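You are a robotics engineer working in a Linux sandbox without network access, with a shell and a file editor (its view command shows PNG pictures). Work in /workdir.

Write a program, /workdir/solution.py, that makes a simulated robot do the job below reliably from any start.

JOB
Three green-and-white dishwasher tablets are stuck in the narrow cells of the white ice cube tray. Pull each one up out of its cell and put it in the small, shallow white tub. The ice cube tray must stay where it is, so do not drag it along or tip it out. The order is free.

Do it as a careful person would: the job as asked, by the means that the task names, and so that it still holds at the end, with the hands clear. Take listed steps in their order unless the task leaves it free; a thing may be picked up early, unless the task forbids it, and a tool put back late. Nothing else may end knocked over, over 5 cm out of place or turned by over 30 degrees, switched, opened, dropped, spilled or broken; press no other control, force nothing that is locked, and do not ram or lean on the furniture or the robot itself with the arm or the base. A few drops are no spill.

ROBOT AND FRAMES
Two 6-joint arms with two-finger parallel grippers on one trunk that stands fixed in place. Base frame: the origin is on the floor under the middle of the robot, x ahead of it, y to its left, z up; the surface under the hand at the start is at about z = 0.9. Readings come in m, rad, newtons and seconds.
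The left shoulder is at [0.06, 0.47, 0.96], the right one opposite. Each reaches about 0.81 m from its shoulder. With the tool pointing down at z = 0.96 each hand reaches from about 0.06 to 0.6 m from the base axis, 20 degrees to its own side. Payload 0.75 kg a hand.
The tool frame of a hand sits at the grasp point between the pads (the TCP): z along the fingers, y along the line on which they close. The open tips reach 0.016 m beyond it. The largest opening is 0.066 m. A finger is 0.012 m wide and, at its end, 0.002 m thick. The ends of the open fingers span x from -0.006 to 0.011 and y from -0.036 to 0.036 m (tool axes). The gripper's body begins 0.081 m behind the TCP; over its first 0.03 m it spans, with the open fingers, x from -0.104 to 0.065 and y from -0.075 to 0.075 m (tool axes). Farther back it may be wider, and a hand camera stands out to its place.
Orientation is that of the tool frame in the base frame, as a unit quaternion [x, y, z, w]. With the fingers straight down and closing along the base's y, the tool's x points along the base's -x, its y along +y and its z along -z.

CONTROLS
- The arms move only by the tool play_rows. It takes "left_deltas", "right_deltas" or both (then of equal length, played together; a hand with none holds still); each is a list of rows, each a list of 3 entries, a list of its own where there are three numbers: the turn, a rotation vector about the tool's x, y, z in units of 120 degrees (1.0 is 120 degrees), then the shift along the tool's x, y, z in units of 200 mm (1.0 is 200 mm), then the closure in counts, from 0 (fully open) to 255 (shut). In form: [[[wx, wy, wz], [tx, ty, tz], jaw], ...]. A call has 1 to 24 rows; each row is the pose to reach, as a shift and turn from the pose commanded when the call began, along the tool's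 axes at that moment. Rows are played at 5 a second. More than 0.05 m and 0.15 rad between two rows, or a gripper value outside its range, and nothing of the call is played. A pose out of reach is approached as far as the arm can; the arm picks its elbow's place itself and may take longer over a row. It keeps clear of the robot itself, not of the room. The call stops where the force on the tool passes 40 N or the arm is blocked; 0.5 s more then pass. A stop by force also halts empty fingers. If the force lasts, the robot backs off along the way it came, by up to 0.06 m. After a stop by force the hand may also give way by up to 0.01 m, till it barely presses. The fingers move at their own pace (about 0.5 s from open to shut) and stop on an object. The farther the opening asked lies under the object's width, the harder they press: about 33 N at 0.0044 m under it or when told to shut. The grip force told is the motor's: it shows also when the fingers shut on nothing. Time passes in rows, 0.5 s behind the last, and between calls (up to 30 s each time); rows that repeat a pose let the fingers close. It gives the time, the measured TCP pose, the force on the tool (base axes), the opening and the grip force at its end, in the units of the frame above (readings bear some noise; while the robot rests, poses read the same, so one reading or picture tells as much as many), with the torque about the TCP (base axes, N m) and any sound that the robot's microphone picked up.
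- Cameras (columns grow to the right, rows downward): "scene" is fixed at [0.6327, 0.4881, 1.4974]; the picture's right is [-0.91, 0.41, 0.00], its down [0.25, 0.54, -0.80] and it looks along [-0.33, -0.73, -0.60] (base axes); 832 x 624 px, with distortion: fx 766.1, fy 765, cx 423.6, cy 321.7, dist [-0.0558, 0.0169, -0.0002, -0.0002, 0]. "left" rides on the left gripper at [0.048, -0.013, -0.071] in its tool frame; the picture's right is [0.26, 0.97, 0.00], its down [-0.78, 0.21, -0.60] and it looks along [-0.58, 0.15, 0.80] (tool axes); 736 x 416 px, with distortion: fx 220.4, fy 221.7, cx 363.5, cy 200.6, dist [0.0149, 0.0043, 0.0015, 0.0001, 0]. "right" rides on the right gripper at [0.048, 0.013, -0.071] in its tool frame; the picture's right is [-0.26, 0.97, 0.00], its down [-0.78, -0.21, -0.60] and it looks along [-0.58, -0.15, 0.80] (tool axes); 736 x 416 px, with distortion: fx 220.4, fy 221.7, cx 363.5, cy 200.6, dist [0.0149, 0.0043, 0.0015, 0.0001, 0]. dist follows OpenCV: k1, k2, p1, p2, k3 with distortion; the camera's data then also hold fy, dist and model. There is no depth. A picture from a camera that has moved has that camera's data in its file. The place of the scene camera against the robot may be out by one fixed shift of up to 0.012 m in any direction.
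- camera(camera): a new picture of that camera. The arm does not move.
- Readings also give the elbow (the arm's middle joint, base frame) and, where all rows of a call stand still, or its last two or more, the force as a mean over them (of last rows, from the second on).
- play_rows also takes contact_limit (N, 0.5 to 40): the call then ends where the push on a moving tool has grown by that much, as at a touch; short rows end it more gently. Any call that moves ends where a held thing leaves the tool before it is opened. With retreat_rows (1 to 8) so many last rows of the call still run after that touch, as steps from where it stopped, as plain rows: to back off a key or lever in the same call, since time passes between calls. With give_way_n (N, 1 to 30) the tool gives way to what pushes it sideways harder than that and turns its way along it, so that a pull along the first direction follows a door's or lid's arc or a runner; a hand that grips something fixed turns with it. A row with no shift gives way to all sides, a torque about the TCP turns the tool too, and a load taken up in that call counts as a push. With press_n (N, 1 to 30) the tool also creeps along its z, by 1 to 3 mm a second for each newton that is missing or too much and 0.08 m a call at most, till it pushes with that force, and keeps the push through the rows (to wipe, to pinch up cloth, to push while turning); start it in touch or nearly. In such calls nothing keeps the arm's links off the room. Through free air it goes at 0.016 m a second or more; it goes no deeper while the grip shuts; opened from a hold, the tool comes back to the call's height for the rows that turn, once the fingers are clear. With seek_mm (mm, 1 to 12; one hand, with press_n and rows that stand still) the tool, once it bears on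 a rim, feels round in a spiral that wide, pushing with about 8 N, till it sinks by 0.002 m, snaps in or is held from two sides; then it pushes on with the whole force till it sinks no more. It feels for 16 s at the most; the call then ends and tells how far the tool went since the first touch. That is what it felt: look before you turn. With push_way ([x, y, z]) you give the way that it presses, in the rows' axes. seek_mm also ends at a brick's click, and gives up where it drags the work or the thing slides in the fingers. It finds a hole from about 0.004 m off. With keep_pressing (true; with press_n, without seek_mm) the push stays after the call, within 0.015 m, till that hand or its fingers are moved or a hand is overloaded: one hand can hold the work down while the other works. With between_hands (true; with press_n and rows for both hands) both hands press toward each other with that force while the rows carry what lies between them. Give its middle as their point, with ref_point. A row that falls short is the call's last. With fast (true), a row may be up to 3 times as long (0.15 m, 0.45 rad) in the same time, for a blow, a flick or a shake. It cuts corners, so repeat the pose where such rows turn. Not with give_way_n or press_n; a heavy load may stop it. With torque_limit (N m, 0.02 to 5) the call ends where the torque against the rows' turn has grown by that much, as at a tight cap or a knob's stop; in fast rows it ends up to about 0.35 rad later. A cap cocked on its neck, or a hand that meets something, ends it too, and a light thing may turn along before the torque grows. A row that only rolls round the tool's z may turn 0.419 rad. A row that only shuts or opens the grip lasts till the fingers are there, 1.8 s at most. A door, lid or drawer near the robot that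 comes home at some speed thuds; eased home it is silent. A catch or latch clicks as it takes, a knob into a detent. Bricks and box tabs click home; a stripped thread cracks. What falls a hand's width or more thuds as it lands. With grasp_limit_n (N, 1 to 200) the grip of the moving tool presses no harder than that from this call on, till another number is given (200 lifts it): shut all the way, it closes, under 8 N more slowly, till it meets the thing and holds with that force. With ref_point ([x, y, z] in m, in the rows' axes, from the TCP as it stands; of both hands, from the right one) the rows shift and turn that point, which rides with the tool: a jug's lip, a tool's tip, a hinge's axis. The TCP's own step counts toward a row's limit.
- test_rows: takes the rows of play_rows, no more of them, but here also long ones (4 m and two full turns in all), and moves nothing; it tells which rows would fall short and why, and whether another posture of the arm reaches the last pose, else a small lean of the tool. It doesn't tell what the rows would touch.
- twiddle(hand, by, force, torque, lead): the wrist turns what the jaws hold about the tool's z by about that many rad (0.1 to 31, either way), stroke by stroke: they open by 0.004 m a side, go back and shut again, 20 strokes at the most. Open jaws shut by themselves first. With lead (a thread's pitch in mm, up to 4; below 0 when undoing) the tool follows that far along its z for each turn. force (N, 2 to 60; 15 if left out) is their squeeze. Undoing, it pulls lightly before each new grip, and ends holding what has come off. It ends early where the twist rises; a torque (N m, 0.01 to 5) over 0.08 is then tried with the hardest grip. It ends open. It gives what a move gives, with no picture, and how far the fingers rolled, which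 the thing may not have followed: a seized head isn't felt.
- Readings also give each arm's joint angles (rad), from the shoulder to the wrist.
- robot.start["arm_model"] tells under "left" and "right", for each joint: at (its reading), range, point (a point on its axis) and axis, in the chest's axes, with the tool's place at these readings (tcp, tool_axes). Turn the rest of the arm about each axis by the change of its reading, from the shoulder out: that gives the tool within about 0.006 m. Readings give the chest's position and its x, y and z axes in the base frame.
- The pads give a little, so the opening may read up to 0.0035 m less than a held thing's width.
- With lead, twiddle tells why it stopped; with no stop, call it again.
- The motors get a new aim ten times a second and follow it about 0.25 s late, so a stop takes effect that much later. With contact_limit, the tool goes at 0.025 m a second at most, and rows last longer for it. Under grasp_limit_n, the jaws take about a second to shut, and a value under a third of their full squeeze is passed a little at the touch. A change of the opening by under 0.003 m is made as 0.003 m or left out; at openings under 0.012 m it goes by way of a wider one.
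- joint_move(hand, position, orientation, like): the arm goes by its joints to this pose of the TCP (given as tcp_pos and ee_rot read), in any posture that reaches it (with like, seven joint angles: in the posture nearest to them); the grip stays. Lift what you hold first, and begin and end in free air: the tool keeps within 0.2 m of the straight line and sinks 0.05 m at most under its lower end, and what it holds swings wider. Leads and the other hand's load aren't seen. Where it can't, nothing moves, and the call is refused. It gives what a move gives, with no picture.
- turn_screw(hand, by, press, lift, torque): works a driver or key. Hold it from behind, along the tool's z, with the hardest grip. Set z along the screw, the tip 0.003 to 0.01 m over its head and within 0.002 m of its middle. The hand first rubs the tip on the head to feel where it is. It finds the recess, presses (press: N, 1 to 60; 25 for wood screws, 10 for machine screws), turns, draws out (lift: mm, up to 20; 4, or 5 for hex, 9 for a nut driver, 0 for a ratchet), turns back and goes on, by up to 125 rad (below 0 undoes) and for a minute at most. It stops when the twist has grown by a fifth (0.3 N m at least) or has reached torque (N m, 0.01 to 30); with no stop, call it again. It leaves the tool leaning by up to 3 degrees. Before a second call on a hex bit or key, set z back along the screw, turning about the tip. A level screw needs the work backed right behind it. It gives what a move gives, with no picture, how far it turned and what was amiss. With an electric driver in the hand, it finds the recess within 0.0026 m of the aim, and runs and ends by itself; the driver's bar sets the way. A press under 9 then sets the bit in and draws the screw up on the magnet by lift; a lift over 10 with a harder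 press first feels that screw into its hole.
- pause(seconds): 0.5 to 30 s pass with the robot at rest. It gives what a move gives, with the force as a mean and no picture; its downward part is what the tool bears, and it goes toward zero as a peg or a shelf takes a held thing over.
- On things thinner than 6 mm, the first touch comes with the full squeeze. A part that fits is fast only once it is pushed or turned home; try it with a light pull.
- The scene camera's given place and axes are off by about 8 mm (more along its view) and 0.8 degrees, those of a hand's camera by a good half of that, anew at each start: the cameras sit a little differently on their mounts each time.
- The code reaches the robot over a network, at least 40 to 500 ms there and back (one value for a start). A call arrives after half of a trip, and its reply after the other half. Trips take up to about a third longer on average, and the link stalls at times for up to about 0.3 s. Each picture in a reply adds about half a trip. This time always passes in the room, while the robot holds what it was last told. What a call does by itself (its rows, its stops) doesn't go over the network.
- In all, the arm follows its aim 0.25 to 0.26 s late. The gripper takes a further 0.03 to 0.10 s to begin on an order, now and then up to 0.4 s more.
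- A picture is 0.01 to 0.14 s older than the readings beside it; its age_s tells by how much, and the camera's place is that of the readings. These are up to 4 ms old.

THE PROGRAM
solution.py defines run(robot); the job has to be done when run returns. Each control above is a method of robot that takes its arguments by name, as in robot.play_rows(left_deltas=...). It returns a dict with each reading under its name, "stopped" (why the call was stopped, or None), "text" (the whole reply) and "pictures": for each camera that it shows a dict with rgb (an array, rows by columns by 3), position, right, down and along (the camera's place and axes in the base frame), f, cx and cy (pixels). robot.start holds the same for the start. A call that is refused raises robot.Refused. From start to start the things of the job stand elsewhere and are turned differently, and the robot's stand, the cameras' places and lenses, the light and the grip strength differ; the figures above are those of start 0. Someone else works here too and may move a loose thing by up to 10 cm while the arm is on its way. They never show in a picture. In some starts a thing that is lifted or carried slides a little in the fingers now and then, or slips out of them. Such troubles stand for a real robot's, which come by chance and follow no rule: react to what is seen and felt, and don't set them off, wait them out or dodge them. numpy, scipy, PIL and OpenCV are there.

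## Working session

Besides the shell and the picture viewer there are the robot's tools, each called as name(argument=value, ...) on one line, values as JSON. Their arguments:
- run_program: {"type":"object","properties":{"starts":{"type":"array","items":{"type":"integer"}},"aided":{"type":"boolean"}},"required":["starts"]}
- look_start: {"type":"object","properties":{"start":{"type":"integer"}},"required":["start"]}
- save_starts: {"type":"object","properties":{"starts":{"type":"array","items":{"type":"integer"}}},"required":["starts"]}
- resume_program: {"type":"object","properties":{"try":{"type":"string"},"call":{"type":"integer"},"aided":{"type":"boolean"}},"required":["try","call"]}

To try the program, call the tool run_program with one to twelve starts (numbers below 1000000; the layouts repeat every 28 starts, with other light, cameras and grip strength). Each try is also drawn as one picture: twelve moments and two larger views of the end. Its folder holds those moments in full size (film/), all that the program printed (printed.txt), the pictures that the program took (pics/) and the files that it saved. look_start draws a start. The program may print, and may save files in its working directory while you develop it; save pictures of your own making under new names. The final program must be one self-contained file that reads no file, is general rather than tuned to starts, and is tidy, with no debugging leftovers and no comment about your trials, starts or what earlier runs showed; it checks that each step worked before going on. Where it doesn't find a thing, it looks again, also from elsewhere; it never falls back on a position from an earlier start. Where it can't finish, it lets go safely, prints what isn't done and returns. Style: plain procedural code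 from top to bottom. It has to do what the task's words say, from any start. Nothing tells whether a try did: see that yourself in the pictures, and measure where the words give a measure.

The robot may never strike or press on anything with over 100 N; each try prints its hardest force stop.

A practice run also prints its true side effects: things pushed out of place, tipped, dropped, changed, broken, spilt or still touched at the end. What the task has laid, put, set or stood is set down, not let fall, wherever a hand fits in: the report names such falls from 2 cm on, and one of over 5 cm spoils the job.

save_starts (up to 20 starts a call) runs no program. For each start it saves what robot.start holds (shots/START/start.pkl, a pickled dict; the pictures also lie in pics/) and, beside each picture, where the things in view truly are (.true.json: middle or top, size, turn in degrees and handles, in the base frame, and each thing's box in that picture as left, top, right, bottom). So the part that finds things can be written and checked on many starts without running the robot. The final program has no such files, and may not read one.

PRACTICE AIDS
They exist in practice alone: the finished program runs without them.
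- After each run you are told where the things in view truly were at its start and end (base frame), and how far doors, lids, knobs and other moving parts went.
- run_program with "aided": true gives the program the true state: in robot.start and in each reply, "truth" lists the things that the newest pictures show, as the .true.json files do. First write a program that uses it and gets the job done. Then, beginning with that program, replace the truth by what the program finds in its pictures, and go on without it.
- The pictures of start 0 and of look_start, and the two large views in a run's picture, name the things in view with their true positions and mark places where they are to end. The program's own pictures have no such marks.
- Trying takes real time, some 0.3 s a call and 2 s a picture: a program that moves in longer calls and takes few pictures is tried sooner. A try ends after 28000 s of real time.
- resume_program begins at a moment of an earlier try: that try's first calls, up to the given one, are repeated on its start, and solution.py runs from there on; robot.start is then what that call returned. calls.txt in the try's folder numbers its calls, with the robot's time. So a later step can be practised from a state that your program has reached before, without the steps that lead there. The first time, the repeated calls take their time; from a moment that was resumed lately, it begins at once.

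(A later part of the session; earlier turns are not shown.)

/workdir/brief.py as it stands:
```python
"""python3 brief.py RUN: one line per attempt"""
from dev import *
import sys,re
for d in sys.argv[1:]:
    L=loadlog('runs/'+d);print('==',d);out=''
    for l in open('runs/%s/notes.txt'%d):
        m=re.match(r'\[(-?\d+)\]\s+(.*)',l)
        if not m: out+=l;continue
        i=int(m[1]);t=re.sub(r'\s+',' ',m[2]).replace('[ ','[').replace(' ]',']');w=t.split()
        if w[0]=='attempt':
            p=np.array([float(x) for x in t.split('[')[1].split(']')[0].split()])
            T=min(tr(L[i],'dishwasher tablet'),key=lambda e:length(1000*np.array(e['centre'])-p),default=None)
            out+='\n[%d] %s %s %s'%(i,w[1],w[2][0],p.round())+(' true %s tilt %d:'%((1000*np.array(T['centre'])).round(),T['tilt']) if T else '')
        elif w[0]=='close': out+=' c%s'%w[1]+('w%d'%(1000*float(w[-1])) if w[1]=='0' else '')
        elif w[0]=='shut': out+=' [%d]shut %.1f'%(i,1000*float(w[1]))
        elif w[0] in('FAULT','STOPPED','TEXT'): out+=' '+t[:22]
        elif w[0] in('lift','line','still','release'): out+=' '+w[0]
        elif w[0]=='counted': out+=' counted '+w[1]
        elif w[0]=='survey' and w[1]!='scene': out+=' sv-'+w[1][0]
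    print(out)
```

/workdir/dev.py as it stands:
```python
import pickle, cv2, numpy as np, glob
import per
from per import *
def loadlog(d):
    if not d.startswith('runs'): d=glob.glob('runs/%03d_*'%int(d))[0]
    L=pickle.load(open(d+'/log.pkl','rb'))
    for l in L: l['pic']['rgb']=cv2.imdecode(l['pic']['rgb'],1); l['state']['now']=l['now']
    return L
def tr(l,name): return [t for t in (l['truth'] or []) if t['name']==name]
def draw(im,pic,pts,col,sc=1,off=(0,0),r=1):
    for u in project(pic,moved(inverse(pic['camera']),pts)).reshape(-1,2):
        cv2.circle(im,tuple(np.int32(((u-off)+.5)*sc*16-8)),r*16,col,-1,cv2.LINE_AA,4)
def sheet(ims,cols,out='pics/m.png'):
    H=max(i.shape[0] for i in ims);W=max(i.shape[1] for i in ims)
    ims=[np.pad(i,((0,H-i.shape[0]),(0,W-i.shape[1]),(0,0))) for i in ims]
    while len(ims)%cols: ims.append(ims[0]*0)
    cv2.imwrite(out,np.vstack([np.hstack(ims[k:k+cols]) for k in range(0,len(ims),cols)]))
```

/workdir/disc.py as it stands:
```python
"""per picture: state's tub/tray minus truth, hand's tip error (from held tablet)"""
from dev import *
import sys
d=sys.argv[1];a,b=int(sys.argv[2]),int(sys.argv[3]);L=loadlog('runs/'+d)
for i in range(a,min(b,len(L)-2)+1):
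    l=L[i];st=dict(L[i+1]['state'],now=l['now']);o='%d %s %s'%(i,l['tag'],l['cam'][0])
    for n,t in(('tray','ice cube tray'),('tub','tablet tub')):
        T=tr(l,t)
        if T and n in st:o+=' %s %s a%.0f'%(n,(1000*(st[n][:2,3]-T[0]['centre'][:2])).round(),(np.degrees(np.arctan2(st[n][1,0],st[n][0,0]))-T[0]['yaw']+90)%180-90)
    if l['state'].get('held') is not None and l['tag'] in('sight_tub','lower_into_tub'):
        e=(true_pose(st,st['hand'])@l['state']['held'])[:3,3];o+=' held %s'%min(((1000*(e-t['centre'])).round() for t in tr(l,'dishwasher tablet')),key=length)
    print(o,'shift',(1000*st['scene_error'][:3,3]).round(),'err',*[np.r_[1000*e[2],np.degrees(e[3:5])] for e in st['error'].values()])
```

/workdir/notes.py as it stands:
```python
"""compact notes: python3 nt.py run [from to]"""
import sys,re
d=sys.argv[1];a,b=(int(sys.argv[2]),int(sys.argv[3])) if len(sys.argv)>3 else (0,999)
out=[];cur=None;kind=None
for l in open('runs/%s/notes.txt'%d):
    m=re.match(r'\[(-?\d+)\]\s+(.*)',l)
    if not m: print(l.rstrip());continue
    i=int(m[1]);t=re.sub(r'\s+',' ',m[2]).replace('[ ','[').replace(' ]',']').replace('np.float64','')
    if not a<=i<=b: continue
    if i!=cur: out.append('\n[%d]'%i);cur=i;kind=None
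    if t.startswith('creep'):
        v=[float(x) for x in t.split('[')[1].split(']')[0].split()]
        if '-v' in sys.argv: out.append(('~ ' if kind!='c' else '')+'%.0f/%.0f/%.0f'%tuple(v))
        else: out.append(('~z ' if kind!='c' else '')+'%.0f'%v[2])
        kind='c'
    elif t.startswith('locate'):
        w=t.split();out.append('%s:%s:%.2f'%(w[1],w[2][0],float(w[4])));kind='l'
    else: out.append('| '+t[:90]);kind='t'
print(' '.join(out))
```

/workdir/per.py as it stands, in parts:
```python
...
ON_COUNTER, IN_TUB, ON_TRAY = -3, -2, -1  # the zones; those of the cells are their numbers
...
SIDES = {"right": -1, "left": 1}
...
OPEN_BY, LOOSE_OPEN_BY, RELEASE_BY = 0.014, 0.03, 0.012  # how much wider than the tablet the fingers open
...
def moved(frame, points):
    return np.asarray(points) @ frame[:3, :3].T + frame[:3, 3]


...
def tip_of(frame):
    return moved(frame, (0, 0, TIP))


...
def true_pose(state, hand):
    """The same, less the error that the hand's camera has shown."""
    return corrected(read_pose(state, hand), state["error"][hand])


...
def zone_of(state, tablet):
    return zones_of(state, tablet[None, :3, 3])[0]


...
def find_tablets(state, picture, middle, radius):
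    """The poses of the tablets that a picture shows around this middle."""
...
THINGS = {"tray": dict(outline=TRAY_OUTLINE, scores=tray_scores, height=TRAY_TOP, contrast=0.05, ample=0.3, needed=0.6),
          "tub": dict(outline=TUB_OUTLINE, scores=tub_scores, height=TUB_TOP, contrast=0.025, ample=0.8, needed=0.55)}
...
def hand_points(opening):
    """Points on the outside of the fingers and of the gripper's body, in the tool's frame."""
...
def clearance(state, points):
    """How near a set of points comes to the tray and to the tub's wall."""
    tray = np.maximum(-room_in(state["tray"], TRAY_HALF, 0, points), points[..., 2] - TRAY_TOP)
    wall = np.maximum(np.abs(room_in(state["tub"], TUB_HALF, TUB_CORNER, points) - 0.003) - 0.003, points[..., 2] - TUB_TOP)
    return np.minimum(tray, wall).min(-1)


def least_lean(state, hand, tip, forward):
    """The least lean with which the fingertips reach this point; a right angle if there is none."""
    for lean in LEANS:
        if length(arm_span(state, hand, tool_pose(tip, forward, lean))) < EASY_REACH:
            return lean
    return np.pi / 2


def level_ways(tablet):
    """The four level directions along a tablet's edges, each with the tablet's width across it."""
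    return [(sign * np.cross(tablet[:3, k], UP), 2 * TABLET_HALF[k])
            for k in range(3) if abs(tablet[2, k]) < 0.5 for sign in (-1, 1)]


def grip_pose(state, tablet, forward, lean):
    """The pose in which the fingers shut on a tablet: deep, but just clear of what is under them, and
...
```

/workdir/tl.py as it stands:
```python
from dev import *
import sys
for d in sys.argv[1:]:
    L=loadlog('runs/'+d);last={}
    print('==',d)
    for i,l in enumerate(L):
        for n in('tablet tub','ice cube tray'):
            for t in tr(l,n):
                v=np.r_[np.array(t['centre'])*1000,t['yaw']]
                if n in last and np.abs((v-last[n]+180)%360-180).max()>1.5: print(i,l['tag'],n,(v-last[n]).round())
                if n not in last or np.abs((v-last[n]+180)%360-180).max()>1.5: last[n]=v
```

run_program(starts=[310,311,312,313,315], aided=true)

```text
start 310: the program ran to its end; ended at 513 s after 461 calls; force stops 0; side effects: none; picture: runs/019_start310/film.png
truly, at the start (base frame, m): dishwasher tablet middle [0.325, -0.108, 0.922], turned 8.0 degrees; tablet tub middle [0.563, -0.029, 0.917], turned -86.0 degrees; dishwasher tablet middle [0.374, -0.057, 0.922], turned -14.0 degrees; dishwasher tablet middle [0.422, -0.007, 0.922], turned 8.0 degrees; ice cube tray middle [0.364, -0.041, 0.916], turned 46.0 degrees; egg cup middle [0.37, 0.25, 0.931], turned -90.0 degrees; hob power key middle [0.304, -0.42, 0.906], slid to -0.0 (shut 0.0, open 0.002); hob minus key middle [0.304, -0.46, 0.906], slid to -0.0 (shut 0.0, open 0.002); kettle lid middle [0.628, 0.284, 1.078], turned -104.0 degrees; kettle switch middle [0.64, 0.166, 0.938], turned to -0.0 degrees (shut 0.0, open 14.0); hob plus key middle [0.304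, -0.5, 0.906], slid to -0.0 (shut 0.0, open 0.002); kettle middle [0.631, 0.294, 1.039], turned -104.0 degrees; cream dishwasher programme dial middle [0.257, 0.305, 0.739], turned to 90.0 degrees (shut 0.0, open 135.0)
truly, at the end (base frame, m): dishwasher tablet middle [0.587, -0.026, 0.922], turned -26.0 degrees; tablet tub middle [0.558, -0.015, 0.917], turned -68.0 degrees; dishwasher tablet middle [0.55, 0.004, 0.911], turned 54.0 degrees; dishwasher tablet middle [0.496, -0.013, 0.913], turned -68.0 degrees; ice cube tray middle [0.353, -0.045, 0.916], turned 56.0 degrees; egg cup middle [0.37, 0.25, 0.931], turned -90.0 degrees; hob power key middle [0.304, -0.42, 0.906], slid to -0.0 (shut 0.0, open 0.002); hob minus key middle [0.304, -0.46, 0.906], slid to -0.0 (shut 0.0, open 0.002); hob plus key middle [0.304, -0.5, 0.906], slid to -0.0 (shut 0.0, open 0.002); cream dishwasher programme dial middle [0.257, 0.305, 0.739], turned to 90.0 degrees (shut 0.0, open 135.0); hob one zone key middle [0.304, -0.56, 0.906], slid to -0.0 (shut 0.0, open 0.002)
truly, parts that move: hob power key slides from 0 (shut) to 2 (open) mm: -0 at the start, -0 to -0 on the way, -0 at the end; hob minus key slides from 0 (shut) to 2 (open) mm: -0 at the start, -0 to -0 on the way, -0 at the end; kettle switch turns from 0 (shut) to 14 (open) degrees: -0 at the start, -0 to -0 on the way, -0 at the end; hob plus key slides from 0 (shut) to 2 (open) mm: -0 at the start, -0 to -0 on the way, -0 at the end; cream dishwasher programme dial turns from 0 (shut) to 135 (open) degrees: 90 at the start, 90 to 90 on the way, 90 at the end; hob one zone key slides from 0 (shut) to 2 (open) mm: -0 at the start, -0 to -0 on the way, -0 at the end; top narrow drawer slides from 0 (shut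) to 400 (open) mm: 0 at the start, 0 to 0 on the way, 0 at the end; second narrow drawer slides from 0 (shut) to 400 (open) mm: 0 at the start, 0 to 0 on the way, 0 at the end
Not done: 2 of 3 tablets are seen in the tub, 1 outside it.
pics 61 attempts 9 stops 0 cpu 70

start 311: the program ran to its end; ended at 486 s after 449 calls; force stops 0; side effects: dishwasher tablet was let fall 3 cm into its place; picture: runs/019_start311/film.png
truly, at the start (base frame, m): dishwasher tablet middle [0.308, -0.134, 0.922], turned 22.0 degrees; tablet tub middle [0.541, -0.072, 0.917], turned -174.0 degrees; dishwasher tablet middle [0.35, -0.075, 0.922], turned 29.0 degrees; dishwasher tablet middle [0.39, -0.021, 0.922], turned 21.0 degrees; ice cube tray middle [0.337, -0.062, 0.916], turned 54.0 degrees; egg cup middle [0.37, 0.25, 0.931], turned -90.0 degrees; hob power key middle [0.304, -0.42, 0.906], slid to -0.0 (shut 0.0, open 0.002); hob minus key middle [0.304, -0.46, 0.906], slid to -0.0 (shut 0.0, open 0.002); hob plus key middle [0.304, -0.5, 0.906], slid to -0.0 (shut 0.0, open 0.002); kettle lid middle [0.628, 0.284, 1.078], turned -104.0 degrees; kettle switch middle [0.64, 0.166, 0.938], turned to -0.0 degrees (shut 0.0, open 14.0); kettle middle [0.63, 0.294, 1.039], turned -104.0 degrees; hob one zone key middle [0.304, -0.56, 0.906], slid to -0.0 (shut 0.0, open 0.002); saucepan lid middle [0.685, -0.335, 1.021], turned -115.0 degrees; cream dishwasher programme dial middle [0.257, 0.305, 0.739], turned to 90.0 degrees (shut 0.0, open 135.0); saucepan middle [0.65, -0.41, 0.955], turned -115.0 degrees
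truly, at the end (base frame, m): dishwasher tablet middle [0.532, -0.069, 0.911], turned 84.0 degrees; tablet tub middle [0.55, -0.084, 0.917], turned -173.0 degrees; dishwasher tablet middle [0.517, -0.107, 0.922], turned 112.0 degrees; dishwasher tablet middle [0.581, -0.092, 0.922], turned 39.0 degrees; ice cube tray middle [0.337, -0.062, 0.916], turned 54.0 degrees; egg cup middle [0.37, 0.25, 0.931], turned -90.0 degrees; hob power key middle [0.304, -0.42, 0.906], slid to -0.0 (shut 0.0, open 0.002); hob minus key middle [0.304, -0.46, 0.906], slid to -0.0 (shut 0.0, open 0.002); hob plus key middle [0.304, -0.5, 0.906], slid to -0.0 (shut 0.0, open 0.002); cream dishwasher programme dial middle [0.257, 0.305, 0.739], turned to 90.0 degrees (shut 0.0, open 135.0); hob one zone key middle [0.304, -0.56, 0.906], slid to -0.0 (shut 0.0, open 0.002)
truly, parts that move: hob power key slides from 0 (shut) to 2 (open) mm: -0 at the start, -0 to -0 on the way, -0 at the end; hob minus key slides from 0 (shut) to 2 (open) mm: -0 at the start, -0 to -0 on the way, -0 at the end; hob plus key slides from 0 (shut) to 2 (open) mm: -0 at the start, -0 to -0 on the way, -0 at the end; kettle switch turns from 0 (shut) to 14 (open) degrees: -0 at the start, -0 to -0 on the way, -0 at the end; hob one zone key slides from 0 (shut) to 2 (open) mm: -0 at the start, -0 to -0 on the way, -0 at the end; cream dishwasher programme dial turns from 0 (shut) to 135 (open) degrees: 90 at the start, 90 to 90 on the way, 90 at the end; top narrow drawer slides from 0 (shut) to 400 (open) mm: 0 at the start, 0 to 0 on the way, 0 at the end; second narrow drawer slides from 0 (shut) to 400 (open) mm: 0 at the start, 0 to 0 on the way, 0 at the end
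All three tablets are in the tub.
pics 60 attempts 5 stops 0 cpu 43

start 312: the program ran to its end; ended at 557 s after 510 calls; force stops 0; side effects: none; picture: runs/019_start312/film.png
truly, at the start (base frame, m): dishwasher tablet middle [0.388, 0.062, 0.922], turned -121.0 degrees; tablet tub middle [0.586, -0.096, 0.917], turned -156.0 degrees; dishwasher tablet middle [0.383, -0.008, 0.922], turned -121.0 degrees; dishwasher tablet middle [0.377, -0.079, 0.922], turned -124.0 degrees; ice cube tray middle [0.4, -0.015, 0.916], turned -94.0 degrees; egg cup middle [0.37, 0.2, 0.931], turned -90.0 degrees; hob power key middle [0.304, -0.47, 0.906], slid to -0.0 (shut 0.0, open 0.002); kettle lid middle [0.628, 0.234, 1.078], turned -104.0 degrees; kettle middle [0.631, 0.244, 1.039], turned -104.0 degrees; hob minus key middle [0.304, -0.51, 0.906], slid to -0.0 (shut 0.0, open 0.002); kettle switch middle [0.64, 0.116, 0.938], turned to -0.0 degrees (shut 0.0, open 14.0); cream dishwasher programme dial middle [0.257, 0.255, 0.739], turned to 90.0 degrees (shut 0.0, open 135.0); top narrow drawer middle [0.487, -0.084, 0.739], slid to 0.0 (shut 0.0, open 0.4); hob plus key middle [0.304, -0.55, 0.906], slid to -0.0 (shut 0.0, open 0.002); kettle base middle [0.628, 0.234, 0.911], turned -104.0 degrees; saucepan lid middle [0.685, -0.385, 1.021], turned -115.0 degrees
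truly, at the end (base frame, m): dishwasher tablet middle [0.622, -0.097, 0.922], turned -145.0 degrees; tablet tub middle [0.586, -0.096, 0.917], turned -156.0 degrees; dishwasher tablet middle [0.611, -0.068, 0.922], turned -40.0 degrees; dishwasher tablet middle [0.562, -0.105, 0.911], turned 126.0 degrees; ice cube tray middle [0.398, -0.018, 0.916], turned -94.0 degrees; egg cup middle [0.37, 0.2, 0.931], turned -90.0 degrees; hob power key middle [0.304, -0.47, 0.906], slid to -0.0 (shut 0.0, open 0.002); cream dishwasher programme dial middle [0.257, 0.255, 0.739], turned to 90.0 degrees (shut 0.0, open 135.0); hob minus key middle [0.304, -0.51, 0.906], slid to -0.0 (shut 0.0, open 0.002); hob plus key middle [0.304, -0.55, 0.906], slid to -0.0 (shut 0.0, open 0.002)
truly, parts that move: hob power key slides from 0 (shut) to 2 (open) mm: -0 at the start, -0 to -0 on the way, -0 at the end; hob minus key slides from 0 (shut) to 2 (open) mm: -0 at the start, -0 to -0 on the way, -0 at the end; kettle switch turns from 0 (shut) to 14 (open) degrees: -0 at the start, -0 to -0 on the way, -0 at the end; cream dishwasher programme dial turns from 0 (shut) to 135 (open) degrees: 90 at the start, 90 to 90 on the way, 90 at the end; top narrow drawer slides from 0 (shut) to 400 (open) mm: 0 at the start, 0 to 0 on the way, 0 at the end; hob plus key slides from 0 (shut) to 2 (open) mm: -0 at the start, -0 to -0 on the way, -0 at the end; second narrow drawer slides from 0 (shut) to 400 (open) mm: 0 at the start, 0 to 0 on the way, 0 at the end
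All three tablets are in the tub.
pics 72 attempts 6 stops 0 cpu 45

start 313: the program ran to its end; ended at 507 s after 411 calls; force stops 0; side effects: none; picture: runs/019_start313/film.png
truly, at the start (base frame, m): dishwasher tablet middle [0.37, -0.112, 0.922], turned 58.0 degrees; tablet tub middle [0.567, 0.024, 0.917], turned -32.0 degrees; dishwasher tablet middle [0.349, -0.046, 0.922], turned 58.0 degrees; dishwasher tablet middle [0.328, 0.022, 0.922], turned 59.0 degrees; ice cube tray middle [0.33, -0.046, 0.916], turned 108.0 degrees; egg cup middle [0.37, 0.25, 0.931], turned -90.0 degrees; hob power key middle [0.304, -0.42, 0.906], slid to -0.0 (shut 0.0, open 0.002); hob minus key middle [0.304, -0.46, 0.906], slid to -0.0 (shut 0.0, open 0.002); kettle lid middle [0.628, 0.284, 1.078], turned -104.0 degrees; hob plus key middle [0.304, -0.5, 0.906], slid to -0.0 (shut 0.0, open 0.002); kettle middle [0.631, 0.294, 1.039], turned -104.0 degrees; kettle switch middle [0.64, 0.166, 0.938], turned to -0.0 degrees (shut 0.0, open 14.0); saucepan lid middle [0.685, -0.335, 1.021], turned -115.0 degrees; cream dishwasher programme dial middle [0.257, 0.305, 0.739], turned to 90.0 degrees (shut 0.0, open 135.0)
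truly, at the end (base frame, m): dishwasher tablet middle [0.57, 0.016, 0.911], turned 48.0 degrees; tablet tub middle [0.567, 0.024, 0.917], turned -32.0 degrees; dishwasher tablet middle [0.527, 0.021, 0.917], turned -134.0 degrees; dishwasher tablet middle [0.595, -0.005, 0.922], turned 159.0 degrees; ice cube tray middle [0.329, -0.043, 0.916], turned 108.0 degrees; egg cup middle [0.37, 0.25, 0.931], turned -90.0 degrees; hob power key middle [0.304, -0.42, 0.906], slid to -0.0 (shut 0.0, open 0.002); hob minus key middle [0.304, -0.46, 0.906], slid to -0.0 (shut 0.0, open 0.002); hob plus key middle [0.304, -0.5, 0.906], slid to -0.0 (shut 0.0, open 0.002); cream dishwasher programme dial middle [0.257, 0.305, 0.739], turned to 90.0 degrees (shut 0.0, open 135.0); hob one zone key middle [0.304, -0.56, 0.906], slid to -0.0 (shut 0.0, open 0.002)
truly, parts that move: hob power key slides from 0 (shut) to 2 (open) mm: -0 at the start, -0 to -0 on the way, -0 at the end; hob minus key slides from 0 (shut) to 2 (open) mm: -0 at the start, -0 to -0 on the way, -0 at the end; hob plus key slides from 0 (shut) to 2 (open) mm: -0 at the start, -0 to -0 on the way, -0 at the end; kettle switch turns from 0 (shut) to 14 (open) degrees: -0 at the start, -0 to -0 on the way, -0 at the end; cream dishwasher programme dial turns from 0 (shut) to 135 (open) degrees: 90 at the start, 90 to 90 on the way, 90 at the end; hob one zone key slides from 0 (shut) to 2 (open) mm: -0 at the start, -0 to -0 on the way, -0 at the end; top narrow drawer slides from 0 (shut) to 400 (open) mm: 0 at the start, 0 to 0 on the way, 0 at the end; second narrow drawer slides from 0 (shut) to 400 (open) mm: 0 at the start, 0 to 0 on the way, 0 at the end
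All three tablets are in the tub.
pics 57 attempts 6 stops 0 cpu 46

start 315: the program ran to its end; ended at 363 s after 343 calls; force stops 0; side effects: none; picture: runs/019_start315/film.png
truly, at the start (base frame, m): dishwasher tablet middle [0.317, 0.036, 0.922], turned -92.0 degrees; tablet tub middle [0.569, -0.098, 0.917], turned 157.0 degrees; dishwasher tablet middle [0.345, -0.028, 0.922], turned -92.0 degrees; dishwasher tablet middle [0.374, -0.093, 0.922], turned -95.0 degrees; ice cube tray middle [0.364, -0.026, 0.916], turned -66.0 degrees; egg cup middle [0.37, 0.25, 0.931], turned -90.0 degrees; hob power key middle [0.304, -0.42, 0.906], slid to -0.0 (shut 0.0, open 0.002); hob minus key middle [0.304, -0.46, 0.906], slid to -0.0 (shut 0.0, open 0.002); hob plus key middle [0.304, -0.5, 0.906], slid to -0.0 (shut 0.0, open 0.002); kettle switch middle [0.64, 0.166, 0.938], turned to -0.0 degrees (shut 0.0, open 14.0); kettle lid middle [0.628, 0.284, 1.078], turned -104.0 degrees; saucepan lid middle [0.685, -0.335, 1.021], turned -115.0 degrees; kettle middle [0.63, 0.294, 1.039], turned -104.0 degrees; hob one zone key middle [0.304, -0.56, 0.906], slid to -0.0 (shut 0.0, open 0.002); top narrow drawer middle [0.487, -0.034, 0.739], slid to 0.0 (shut 0.0, open 0.4); saucepan middle [0.65, -0.41, 0.955], turned -115.0 degrees
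truly, at the end (base frame, m): dishwasher tablet middle [0.57, -0.098, 0.917], turned -145.0 degrees; tablet tub middle [0.57, -0.099, 0.917], turned 157.0 degrees; dishwasher tablet middle [0.557, -0.069, 0.922], turned -49.0 degrees; dishwasher tablet middle [0.601, -0.117, 0.922], turned -40.0 degrees; ice cube tray middle [0.359, -0.029, 0.916], turned -70.0 degrees; egg cup middle [0.37, 0.25, 0.931], turned -90.0 degrees; hob power key middle [0.304, -0.42, 0.906], slid to -0.0 (shut 0.0, open 0.002); hob minus key middle [0.304, -0.46, 0.906], slid to -0.0 (shut 0.0, open 0.002); hob plus key middle [0.304, -0.5, 0.906], slid to -0.0 (shut 0.0, open 0.002); cream dishwasher programme dial middle [0.257, 0.305, 0.739], turned to 90.0 degrees (shut 0.0, open 135.0); hob one zone key middle [0.304, -0.56, 0.906], slid to -0.0 (shut 0.0, open 0.002)
truly, parts that move: hob power key slides from 0 (shut) to 2 (open) mm: -0 at the start, -0 to -0 on the way, -0 at the end; hob minus key slides from 0 (shut) to 2 (open) mm: -0 at the start, -0 to -0 on the way, -0 at the end; hob plus key slides from 0 (shut) to 2 (open) mm: -0 at the start, -0 to -0 on the way, -0 at the end; kettle switch turns from 0 (shut) to 14 (open) degrees: -0 at the start, -0 to -0 on the way, -0 at the end; hob one zone key slides from 0 (shut) to 2 (open) mm: -0 at the start, -0 to -0 on the way, -0 at the end; top narrow drawer slides from 0 (shut) to 400 (open) mm: 0 at the start, 0 to 0 on the way, 0 at the end; cream dishwasher programme dial turns from 0 (shut) to 135 (open) degrees: 90 at the start, 90 to 90 on the way, 90 at the end; second narrow drawer slides from 0 (shut) to 400 (open) mm: 0 at the start, 0 to 0 on the way, 0 at the end
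All three tablets are in the tub.
pics 49 attempts 5 stops 0 cpu 35
```

```bash
cd /workdir && python brief.py 019_start310 019_start311 019_start312 019_start313 019_start315; python tl.py 019_start310 019_start311 019_start315
```

```text
== 019_start310

[0] 0 r [375. -50. 922.] true [374. -57. 922.] tilt 90: c0w15 c1 c2 c3 [5]shut 14.0 lift FAULT drop 0.536
[7] 1 r [ 325. -101.  922.] true [ 325. -108.  922.] tilt 90: c0w15 c1 c2 c3 [11]shut 14.0 lift release line still counted 1
[19] 2 l [424.  -1. 922.] true [422.  -8. 922.] tilt 90: c0w15 c1 c2 c3 [24]shut 14.0 lift FAULT drop 0.534
[26] 3 r [483. -38. 908.] true [482. -43. 907.] tilt 0: c0w26 c1 c2 c3 [30]shut 25.5 release line still counted 2
[37] 4 l [502.  -7. 913.] true [501. -13. 913.] tilt 90: c0w15 c1 c2
[41] 5 l [500.  -8. 913.] true [498. -13. 913.] tilt 90: c0w15 c1 c2 c3 [45]shut 17.1
[46] 6 l [499.  -8. 913.] true [498. -13. 914.] tilt 94: c0w15 c1 c2 c3 c4 [51]shut 17.1
[52] 7 r [497.  -8. 913.] true [496. -13. 914.] tilt 94: c0w36 c1 c2
[56] 8 r [498.  -8. 913.] true [496. -13. 913.] tilt 90: c0w36 c1 c2
== 019_start311

[0] 0 r [340. -71. 922.] true [350. -75. 922.] tilt 90: c0w15 c1 c2 c3 c4 [6]shut 13.9 lift FAULT drop 0.569
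[8] 1 r [ 297. -130.  922.] true [ 308. -134.  922.] tilt 90: c0w15 c1 c2 c3 [12]shut 13.9 lift release line still counted 1
[20] 2 r [450. -78. 908.] true [462. -80. 907.] tilt 0: c0w26 c1 c2 c3 [24]shut 25.4 FAULT drop 0.17
[25] 3 r [379. -18. 922.] true [389. -21. 922.] tilt 90: c0w26 c1 c2 c3 [29]shut 25.4 lift release line still counted 2 sv-r
[38] 4 r [418. -97. 908.] true [428. -99. 907.] tilt 180: c0w26 c1 c2 c3 c4 [43]shut 25.4 release line release line release line still TEXT right hand out of counted 2 sv-r
== 019_start312

[0] 0 r [381. -67. 922.] true [377. -79. 922.] tilt 90: c0w15 c1 c2 c3 [5]shut 14.0 lift FAULT drop 0.654
[7] 1 r [497. -65. 908.] true [492. -75. 907.] tilt 180: c0w36 c1 c2 c3 c4 [12]shut 35.7 release line still counted 1
[19] 2 r [387.   3. 922.] true [383.  -8. 922.] tilt 90: c0w15 c1 c2 c3 [23]shut 14.2 lift FAULT drop 0.371
[25] 3 r [448. -45. 950.] true [444. -56. 950.] tilt 90: c0w15 c1 c2 c3 c4 c5 c6 c7 c8 c9 c10 c11 c12 c13
[41] 4 r [448. -45. 950.] true [444. -56. 950.] tilt 90: c0w15 c1 c2 c3 c4 c5 c6 c7 c8 [50]shut 14.0 release line still counted 2
[59] 5 r [394.  70. 922.] true [388.  59. 922.] tilt 90: c0w26 c1 c2 c3 [63]shut 25.4 lift release line still counted 3
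== 019_start313

[0] 0 r [324.  27. 922.] true [328.  22. 922.] tilt 90: c0w15 c1 c2 c3 [5]shut 14.4 lift FAULT drop 0.656
[7] 1 r [346. -38. 922.] true [349. -44. 922.] tilt 90: c0w15 c1 c2 c3 [11]shut 14.0 lift release line still counted 1
[19] 2 r [ 368. -104.  922.] true [ 370. -110.  922.] tilt 90: c0w15 c1 c2 c3 [23]shut 14.0 lift FAULT drop 0.205
[25] 3 r [472.  17. 918.] true [475.  11. 918.] tilt 90: c0w15 c1 c2 c3 c4 c5 c6 [32]shut 14.0 release line still counted 2
[39] 4 r [421. -51. 908.] true [423. -56. 907.] tilt 0: c0w26 c1 c2 c3
[44] 5 r [421. -51. 908.] true [423. -56. 907.] tilt 0: c0w26 c1 c2 c3 c4 [49]shut 25.6 release line still counted 3
== 019_start315

[0] 0 r [328.  25. 922.] true [317.  36. 922.] tilt 90: c0w15 c1 c2 c3 [5]shut 14.2 lift FAULT drop 0.444
[7] 1 r [358. -38. 922.] true [346. -28. 922.] tilt 90: c0w15 c1 c2 c3 [11]shut 14.2 lift release line still counted 1
[19] 2 r [406. -56. 922.] true [394. -46. 922.] tilt 90: c0w15 c1 c2 c3 [23]shut 14.2 lift FAULT drop 0.75
[25] 3 r [ 386. -102.  922.] true [374. -93. 922.] tilt 90: c0w15 c1 c2 c3 [29]shut 14.4 lift release line still counted 2
[37] 4 r [478. -94. 913.] true [466. -85. 913.] tilt 90: c0w15 c1 c2 c3 [41]shut 14.2 release line still counted 3
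== 019_start310
30 sight_tablet tablet tub [ 3.  0.  0. -1.]
30 sight_tablet ice cube tray [-2.  0.  0.  1.]
41 survey tablet tub [-4.  2.  0.  1.]
45 sight_tablet ice cube tray [ 3. -5. 18.  3.]
46 survey tablet tub [-3. 13.  0. 19.]
46 survey ice cube tray [ -7.   1. -18.   3.]
50 sight_tablet ice cube tray [-5.  0.  0.  3.]
52 survey tablet tub [-2. -1.  0. -1.]
== 019_start311
25 survey tablet tub [2. 0. 0. 0.]
52 sight_tub tablet tub [2. 2. 0. 0.]
56 lower_into_tub tablet tub [1. 2. 0. 0.]
57 deliver tablet tub [  4. -16.   0.   1.]
== 019_start315
30 pull_out ice cube tray [ 0. -4.  0.  0.]
41 sight_tablet ice cube tray [-5.  1.  0. -4.]
```

```bash
cd /workdir && python notes.py 019_start310 37 60 | cut -c1-240; python - <<'EOF'
from dev import *
from crop import box
L=loadlog('runs/019_start310');ims=[]
for i in (40,45,55,59):
    l=L[i];im=l['pic']['rgb'][...,::-1].copy();st=L[i+1]['state']
    for name in ('tray','tub'): draw(im,l['pic'],moved(st[name],THINGS[name]["outline"][::2,:3]),(0,0,255))
    h=l['cam'];f=true_pose(dict(l['state'],now=l['now']),h);print(i,h,np.degrees(np.arccos(-f[2,2])),1000*tip_of(f),-f[:2,0])
    cv2.putText(im,'%d %s'%(i,l['tag']),(5,20),0,.6,(255,0,255),2);ims.append(im)
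sheet(ims,2)
for i in (37,41,46,52,56):
    st=dict(L[i+1]['state'],now=L[i]['now']);pic=dict(L[i]['pic']);t=[t for t in find_tablets(st,pic,(.5,0),.05) if zone_of(st,t)==ON_COUNTER][0]
    for h in SIDES:
        o=''
        for fw,w in level_ways(t):
            ln=least_lean(st,h,np.r_[t[:2,3],t[2,3]+.05],fw)
            o+=' fw%s w%d l%.0f '%((fw[:2]).round(1),1000*w,np.degrees(ln))+'/'.join('%.0f'%(1000*clearance(st,moved(grip_pose(st,t,fw,ln+m),hand_points(w+OPEN_BY)))) for m in (0,.2,.4))
        if i in(37,52):print(i,h,o)
EOF
```

```text
[37] tray:s:0.90 tub:s:0.91 | survey scene [True, True] 1 2 | attempt 4 left [502.1 -6.9 913.] [(2.84), (2.3)] 
[38] tray:l:0.55 tub:l:0.78 | close 0 [-14.1 4.3 78.9] 3.85 0.015 | slack 0 | slack 0 | slack -2 | slack -25 
[39] tray:l:0.57 tub:l:0.70 | close 1 [-2.7 2.3 58.4] 1.03 0.015 ~z -0 31 28 28 24 20 20 18 13 9 6 0 
[40] tray:l:0.52 tub:l:0.65 | close 2 [-1.6 -0.8 28.3] 1.66 0.015 ~z 28 27 26 24 21 17 14 14 12 11 11 11 11 | slack 0 | slack -2 | slack -16 
[41] tray:s:0.90 tub:s:0.91 | survey scene [True, True] 1 2 | attempt 5 left [499.7 -7.6 913.] [(3.11), (2.88)] 
[42] tray:l:0.85 tub:l:0.84 | close 0 [-16.7 -2.7 74.4] 4.82 0.015 
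[43] tray:l:0.17 tub:l:0.70 | close 1 [6.5 2.2 38.6] 1.53 0.015 ~z -0 17 12 10 8 5 -1 
[44] tray:l:0.71 tub:l:0.64 | close 2 [-10. -1.8 30.4] 2.57 0.015 ~z 30 30 31 25 26 25 20 16 12 12 10 7 2 1 
[45] tray:l:0.24 tub:l:0.48 | close 3 [-2. 0.6 0.7] 2.32 0.015 | shut 0.0171 19.3 ~z -12 -12 -8 -5 -2 -2 1 | slack -2 | slack -2 | slack -18 
[46] tray:s:0.90 tub:s:0.88 | survey scene [True, True] 1 2 | attempt 6 left [498.8 -8.4 913.] [(2.98), (2.16)] 
[47] tray:l:0.59 tub:l:0.66 | close 0 [-18.4 -6.6 91.2] 3.71 0.015 
[48] tray:l:0.33 tub:l:0.64 | close 1 [0.9 1.2 50.6] 0.369 0.015 ~z -0 23 19 16 15 12 5 3 0 
[49] tray:l:0.55 tub:l:0.55 | close 2 [-1.9 -0.3 28.] 0.35 0.015 ~z 28 25 24 21 18 14 8 6 3 2 2 -3 
[50] tray:l:0.32 tub:l:0.52 | close 3 [-6. -0.6 -3.4] 1.23 0.015 ~z -3 -3 -2 -1 -0 
[51] tray:l:0.16 tub:l:0.56 | close 4 [5.6 0.6 -0.5] 3.46 0.015 | shut 0.0171 19 ~z -12 -13 -11 -7 -2 -2 2 | slack 0 | slack 0 | slack -5 
[52] tray:s:0.94 tub:s:0.95 | survey scene [True, True] 1 2 | attempt 7 right [496.9 -7.8 913.] [(2.08), (2.57)] 
[53] tray:r:0.15 tub:r:0.75 | close 0 [-3.2 0.3 86.2] 5.01 0.036 | slack 6 | slack 2 | slack 4 | slack -7 
[54] tray:r:0.14 tub:r:0.73 | close 1 [-0.3 2. 47.3] 0.394 0.036 ~z -0 19 17 17 17 12 6 4 3 -3 
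[55] tray:r:0.12 tub:r:0.65 | close 2 [-3.7 0.1 28.5] 1.36 0.036 ~z 28 29 26 25 25 25 25 25 25 | slack 1 | slack 1 | slack -2 | slack -13 
[56] tray:s:0.94 tub:s:0.96 | survey scene [True, True] 1 2 | attempt 8 right [497.8 -8.5 913.] [(2.53), (2.79)] 
[57] tray:r:0.15 tub:r:0.79 | close 0 [-0.5 9.6 91.8] 5.43 0.036 | slack 7 | slack 4 | slack -7 
[58] tray:r:0.28 tub:r:0.71 | close 1 [-1.7 1.8 47.6] 1.27 0.036 ~z -0 20 16 16 12 11 6 4 2 0 
[59] tray:r:0.29 tub:r:0.59 | close 2 [-1.7 0.8 28.1] 0.916 0.036 ~z 28 28 27 27 27 27 27 27 | slack 0 | slack 0 | slack -8 
[60] tray:s:0.94 tub:s:0.96 | survey scene [True, True] 1 2
40 left 33.20808282585018 [501.  -10.6 940.5] [ 0.4 -0.7]
45 left 34.6315372856289 [500.1 -12.3 913.3] [ 0.3 -0.8]
55 right 25.209403521578512 [498.7 -13.1 937.3] [0.8 0.4]
59 right 24.494131756705247 [500.4 -13.7 940. ] [0.8 0.4]
37 right  fw[ 0.5 -0.9] w15 l90 48993718059585912/-39/-51 fw[-0.5  0.9] w15 l90 48993718059585896/-3/-2 fw[-0.9 -0.5] w36 l90 48993718059585752/-2/-2 fw[0.9 0.5] w36 l26 -6/-8/-9
37 left  fw[ 0.5 -0.9] w15 l33 -2/-2/-16 fw[-0.5  0.9] w15 l90 48993718059585896/-3/-2 fw[-0.9 -0.5] w36 l90 48993718059585752/-2/-2 fw[0.9 0.5] w36 l90 48993718059585912/-50/-49
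52 right  fw[ 0.4 -0.9] w15 l90 48993718059585928/-30/-51 fw[-0.4  0.9] w15 l90 48993718059585880/3/1 fw[-0.9 -0.4] w36 l90 48993718059585736/-3/-3 fw[0.9 0.4] w36 l26 -0/-0/-4
52 left  fw[ 0.4 -0.9] w15 l32 4/-1/-15 fw[-0.4  0.9] w15 l90 48993718059585880/3/1 fw[-0.9 -0.4] w36 l90 48993718059585736/-3/-3 fw[0.9 0.4] w36 l90 48993718059585920/-49/-47
```

```bash
cd /workdir && python notes.py 019_start312 26 34 | cut -c1-170; python notes.py 019_start311 43 58 | cut -c1-330 | grep -v "^\[[0-9]*\] tub:[srl]:[0-9.]* \(tub:[srl]:[0-9.]* \)*$"; grep TEXT runs/019_start311/notes.txt; python disc.py 019_start311 44 57 | cut -c1-100; python notes.py 019_start313 40 44 | cut -c1-200
```

```text
[26] tray:r:0.93 | follow 0.94 | close 0 [-7.8 1.2 46.9] 6.29 0.015 
[27] tray:r:0.93 | follow 0.965 | close 1 [1.7 -0.8 44.8] 16.3 0.015 | slack 0 | slack 0 | slack -2 | slack -18 
[28] tray:r:0.93 | follow 0.949 | close 2 [1.3 0. 43.8] 1.16 0.015 ~z -0 21 21 20 14 10 8 6 1 1 0 
[29] tray:r:0.94 | follow 0.963 | close 3 [0.4 -0.1 23.] 4.08 0.015 ~z 23 19 17 13 12 9 6 3 -0 
[30] tray:r:0.85 | follow 0.967 | close 4 [-3.1 -1.1 -0.2] 6.93 0.015 
[31] tray:r:0.89 | follow 0.973 | close 5 [0.4 1.2 62.7] 5.67 0.015 ~z -0 40 39 36 34 29 28 24 19 18 16 12 9 6 0 
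[32] tray:r:0.86 | follow 0.945 | close 6 [1.4 -1.2 22.6] 2.61 0.015 ~z 23 19 16 13 10 9 9 9 4 0 
[33] tray:r:0.88 | follow 0.942 | close 7 [-4.6 3.3 0.5] 16.1 0.015 
[34] tray:r:0.85 | follow 0.909 | close 8 [1.9 -1.2 45.3] 19.3 0.015 | slack 3 | slack 3 | slack 3 | slack -13

[43] tray:r:0.34 tub:r:0.44 | close 4 [0. -2. -1.2] 4.27 0.026 | shut 0.0254 19.5 ~z -16 -15 -12 -10 -8 -4 -2 -0 | slack 0 | slack 0 | slack -15 
[45] tub:r:0.58 tub:r:0.63 tub:r:0.63 | release 21 [7. 16.2 -12.6 7.5] 
[47] tub:r:0.58 tub:r:0.58 tub:r:0.58 | line [1. -1.1 64.6] 2.42 ~z 33 32 31 27 25 21 16 12 10 6 2 0 32 29 28 26 24 23 19 18 17 17 17 16 16 | slack 2 | slack 2 | slack 2 | slack -4 | slack -12 
[49] tub:r:0.78 tub:r:0.78 tub:r:0.78 | release 21 [7. 13.7 -18. 11.3] 
[51] tub:r:0.70 tub:r:0.70 tub:r:0.70 | line [-4. -0.2 67.7] 3.3 ~z 36 35 33 28 25 24 20 15 15 11 9 6 4 0 32 28 25 24 20 16 16 16 16 16 15 15 14 | slack 0 | slack 0 | slack 0 | slack -14 
[53] tub:r:0.73 tub:r:0.73 tub:r:0.73 | release 21 [7. 13.7 -18.6 11.3] 
[55] tub:r:0.69 tub:r:0.69 tub:r:0.69 | line [-3.4 -0.5 67.2] 3.15 ~z 35 35 29 27 21 21 21 16 12 11 8 2 -0 32 29 26 24 23 16 14 14 14 14 14 14 14 
[56] tub:s:0.70 tub:s:0.71 tub:s:0.71 | still [1.1 1. 0.] | TEXT right hand out of reach, approached as far as the arm can: row 1 (row 1: the arm can' ~z -12 -33 | slack 0 | slack -2 | slack -23 
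[57] tub:r:0.50 tub:r:0.86 | counted 2 2 
[58] tray:s:1.03 tub:s:0.89 | survey scene [True, True] 0 2
[56] TEXT right hand out of reach, approached as far as the arm can: row 1 (row 1: the arm can't take that pose from this posture; short by 0.0 m and 0.052 rad)
44 sight_tub s tray [-10.   2.] a-0 tub [-11.   2.] a-0 held [-5.  8.  2.] shift [ 13.  -2. -15.] er
45 sight_tub r tray [-10.   2.] a-0 tub [-11.   2.] a-1 held [-6. -0. -4.] shift [ 13.  -2. -15.] er
46 sight_tub s tray [-10.   2.] a-0 tub [-11.   2.] a-0 held [-6. -1. -3.] shift [ 13.  -2. -15.] er
47 sight_tub r tray [-10.   2.] a-0 tub [-11.   2.] a-1 held [-4.  1. -4.] shift [ 13.  -2. -15.] er
48 sight_tub s tray [-10.   2.] a-0 tub [-11.   2.] a-1 held [-4.  1. -6.] shift [ 13.  -2. -15.] er
49 sight_tub r tray [-10.   2.] a-0 tub [-11.   2.] a-1 held [-4.  5. -9.] shift [ 13.  -2. -15.] er
50 sight_tub s tray [-10.   2.] a-0 tub [-11.   2.] a-0 held [-3.  6. -9.] shift [ 13.  -2. -15.] er
51 sight_tub r tray [-10.   2.] a-0 tub [-11.   2.] a-0 held [-5.  6. -8.] shift [ 13.  -2. -15.] er
52 sight_tub s tray [-10.   2.] a-0 tub [-11.   2.] a-1 held [-5.  6. -9.] shift [ 13.  -2. -15.] er
53 sight_tub r tray [-10.   2.] a-0 tub [-11.   2.] a-0 held [ -4.   7. -10.] shift [ 13.  -2. -15.]
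54 sight_tub s tray [-10.   2.] a-0 tub [-11.   2.] a-0 held [ -4.   8. -10.] shift [ 13.  -2. -15.]
55 sight_tub r tray [-10.   2.] a-0 tub [-11.   2.] a-0 held [-5.  5. -9.] shift [ 13.  -2. -15.] er
56 lower_into_tub s tray [-10.   2.] a-0 tub [-12.  -0.] a-0 held [-4.  7. -8.] shift [ 13.  -2. -15
57 deliver r tray [-10.   2.] a-0 tub [-11.   1.] a-0 shift [ 13.  -2. -15.] err [-0.5 -0.2 -0.7] [0

[40] tray:r:0.85 tub:r:0.79 | close 0 [-11. -3.3 101.2] 5.39 0.026 
[41] tray:r:0.44 tub:r:0.71 | close 1 [1.9 -3.2 68.] 2.42 0.026 ~z -0 32 30 26 19 19 15 11 6 2 2 1 1 0 
[42] tray:r:0.55 tub:r:0.69 | close 2 [-0.4 0.9 33.5] 2.48 0.026 ~z 34 28 27 24 18 16 10 10 10 7 4 4 4 4 4 5 5 
[43] tray:r:0.15 tub:r:0.67 | close 3 [-1.7 0.8 -4.] 1.85 0.026 ~z -4 -4 -4 -4 -4 -4 -4 | slack 2 | slack 2 | slack 2 | slack -5 
[44] tray:s:1.10 tub:s:0.87 | survey scene [True, True] 1 2 | attempt 5 right [420.8 -50.9 907.5] [(0.8), (3.09)]
```

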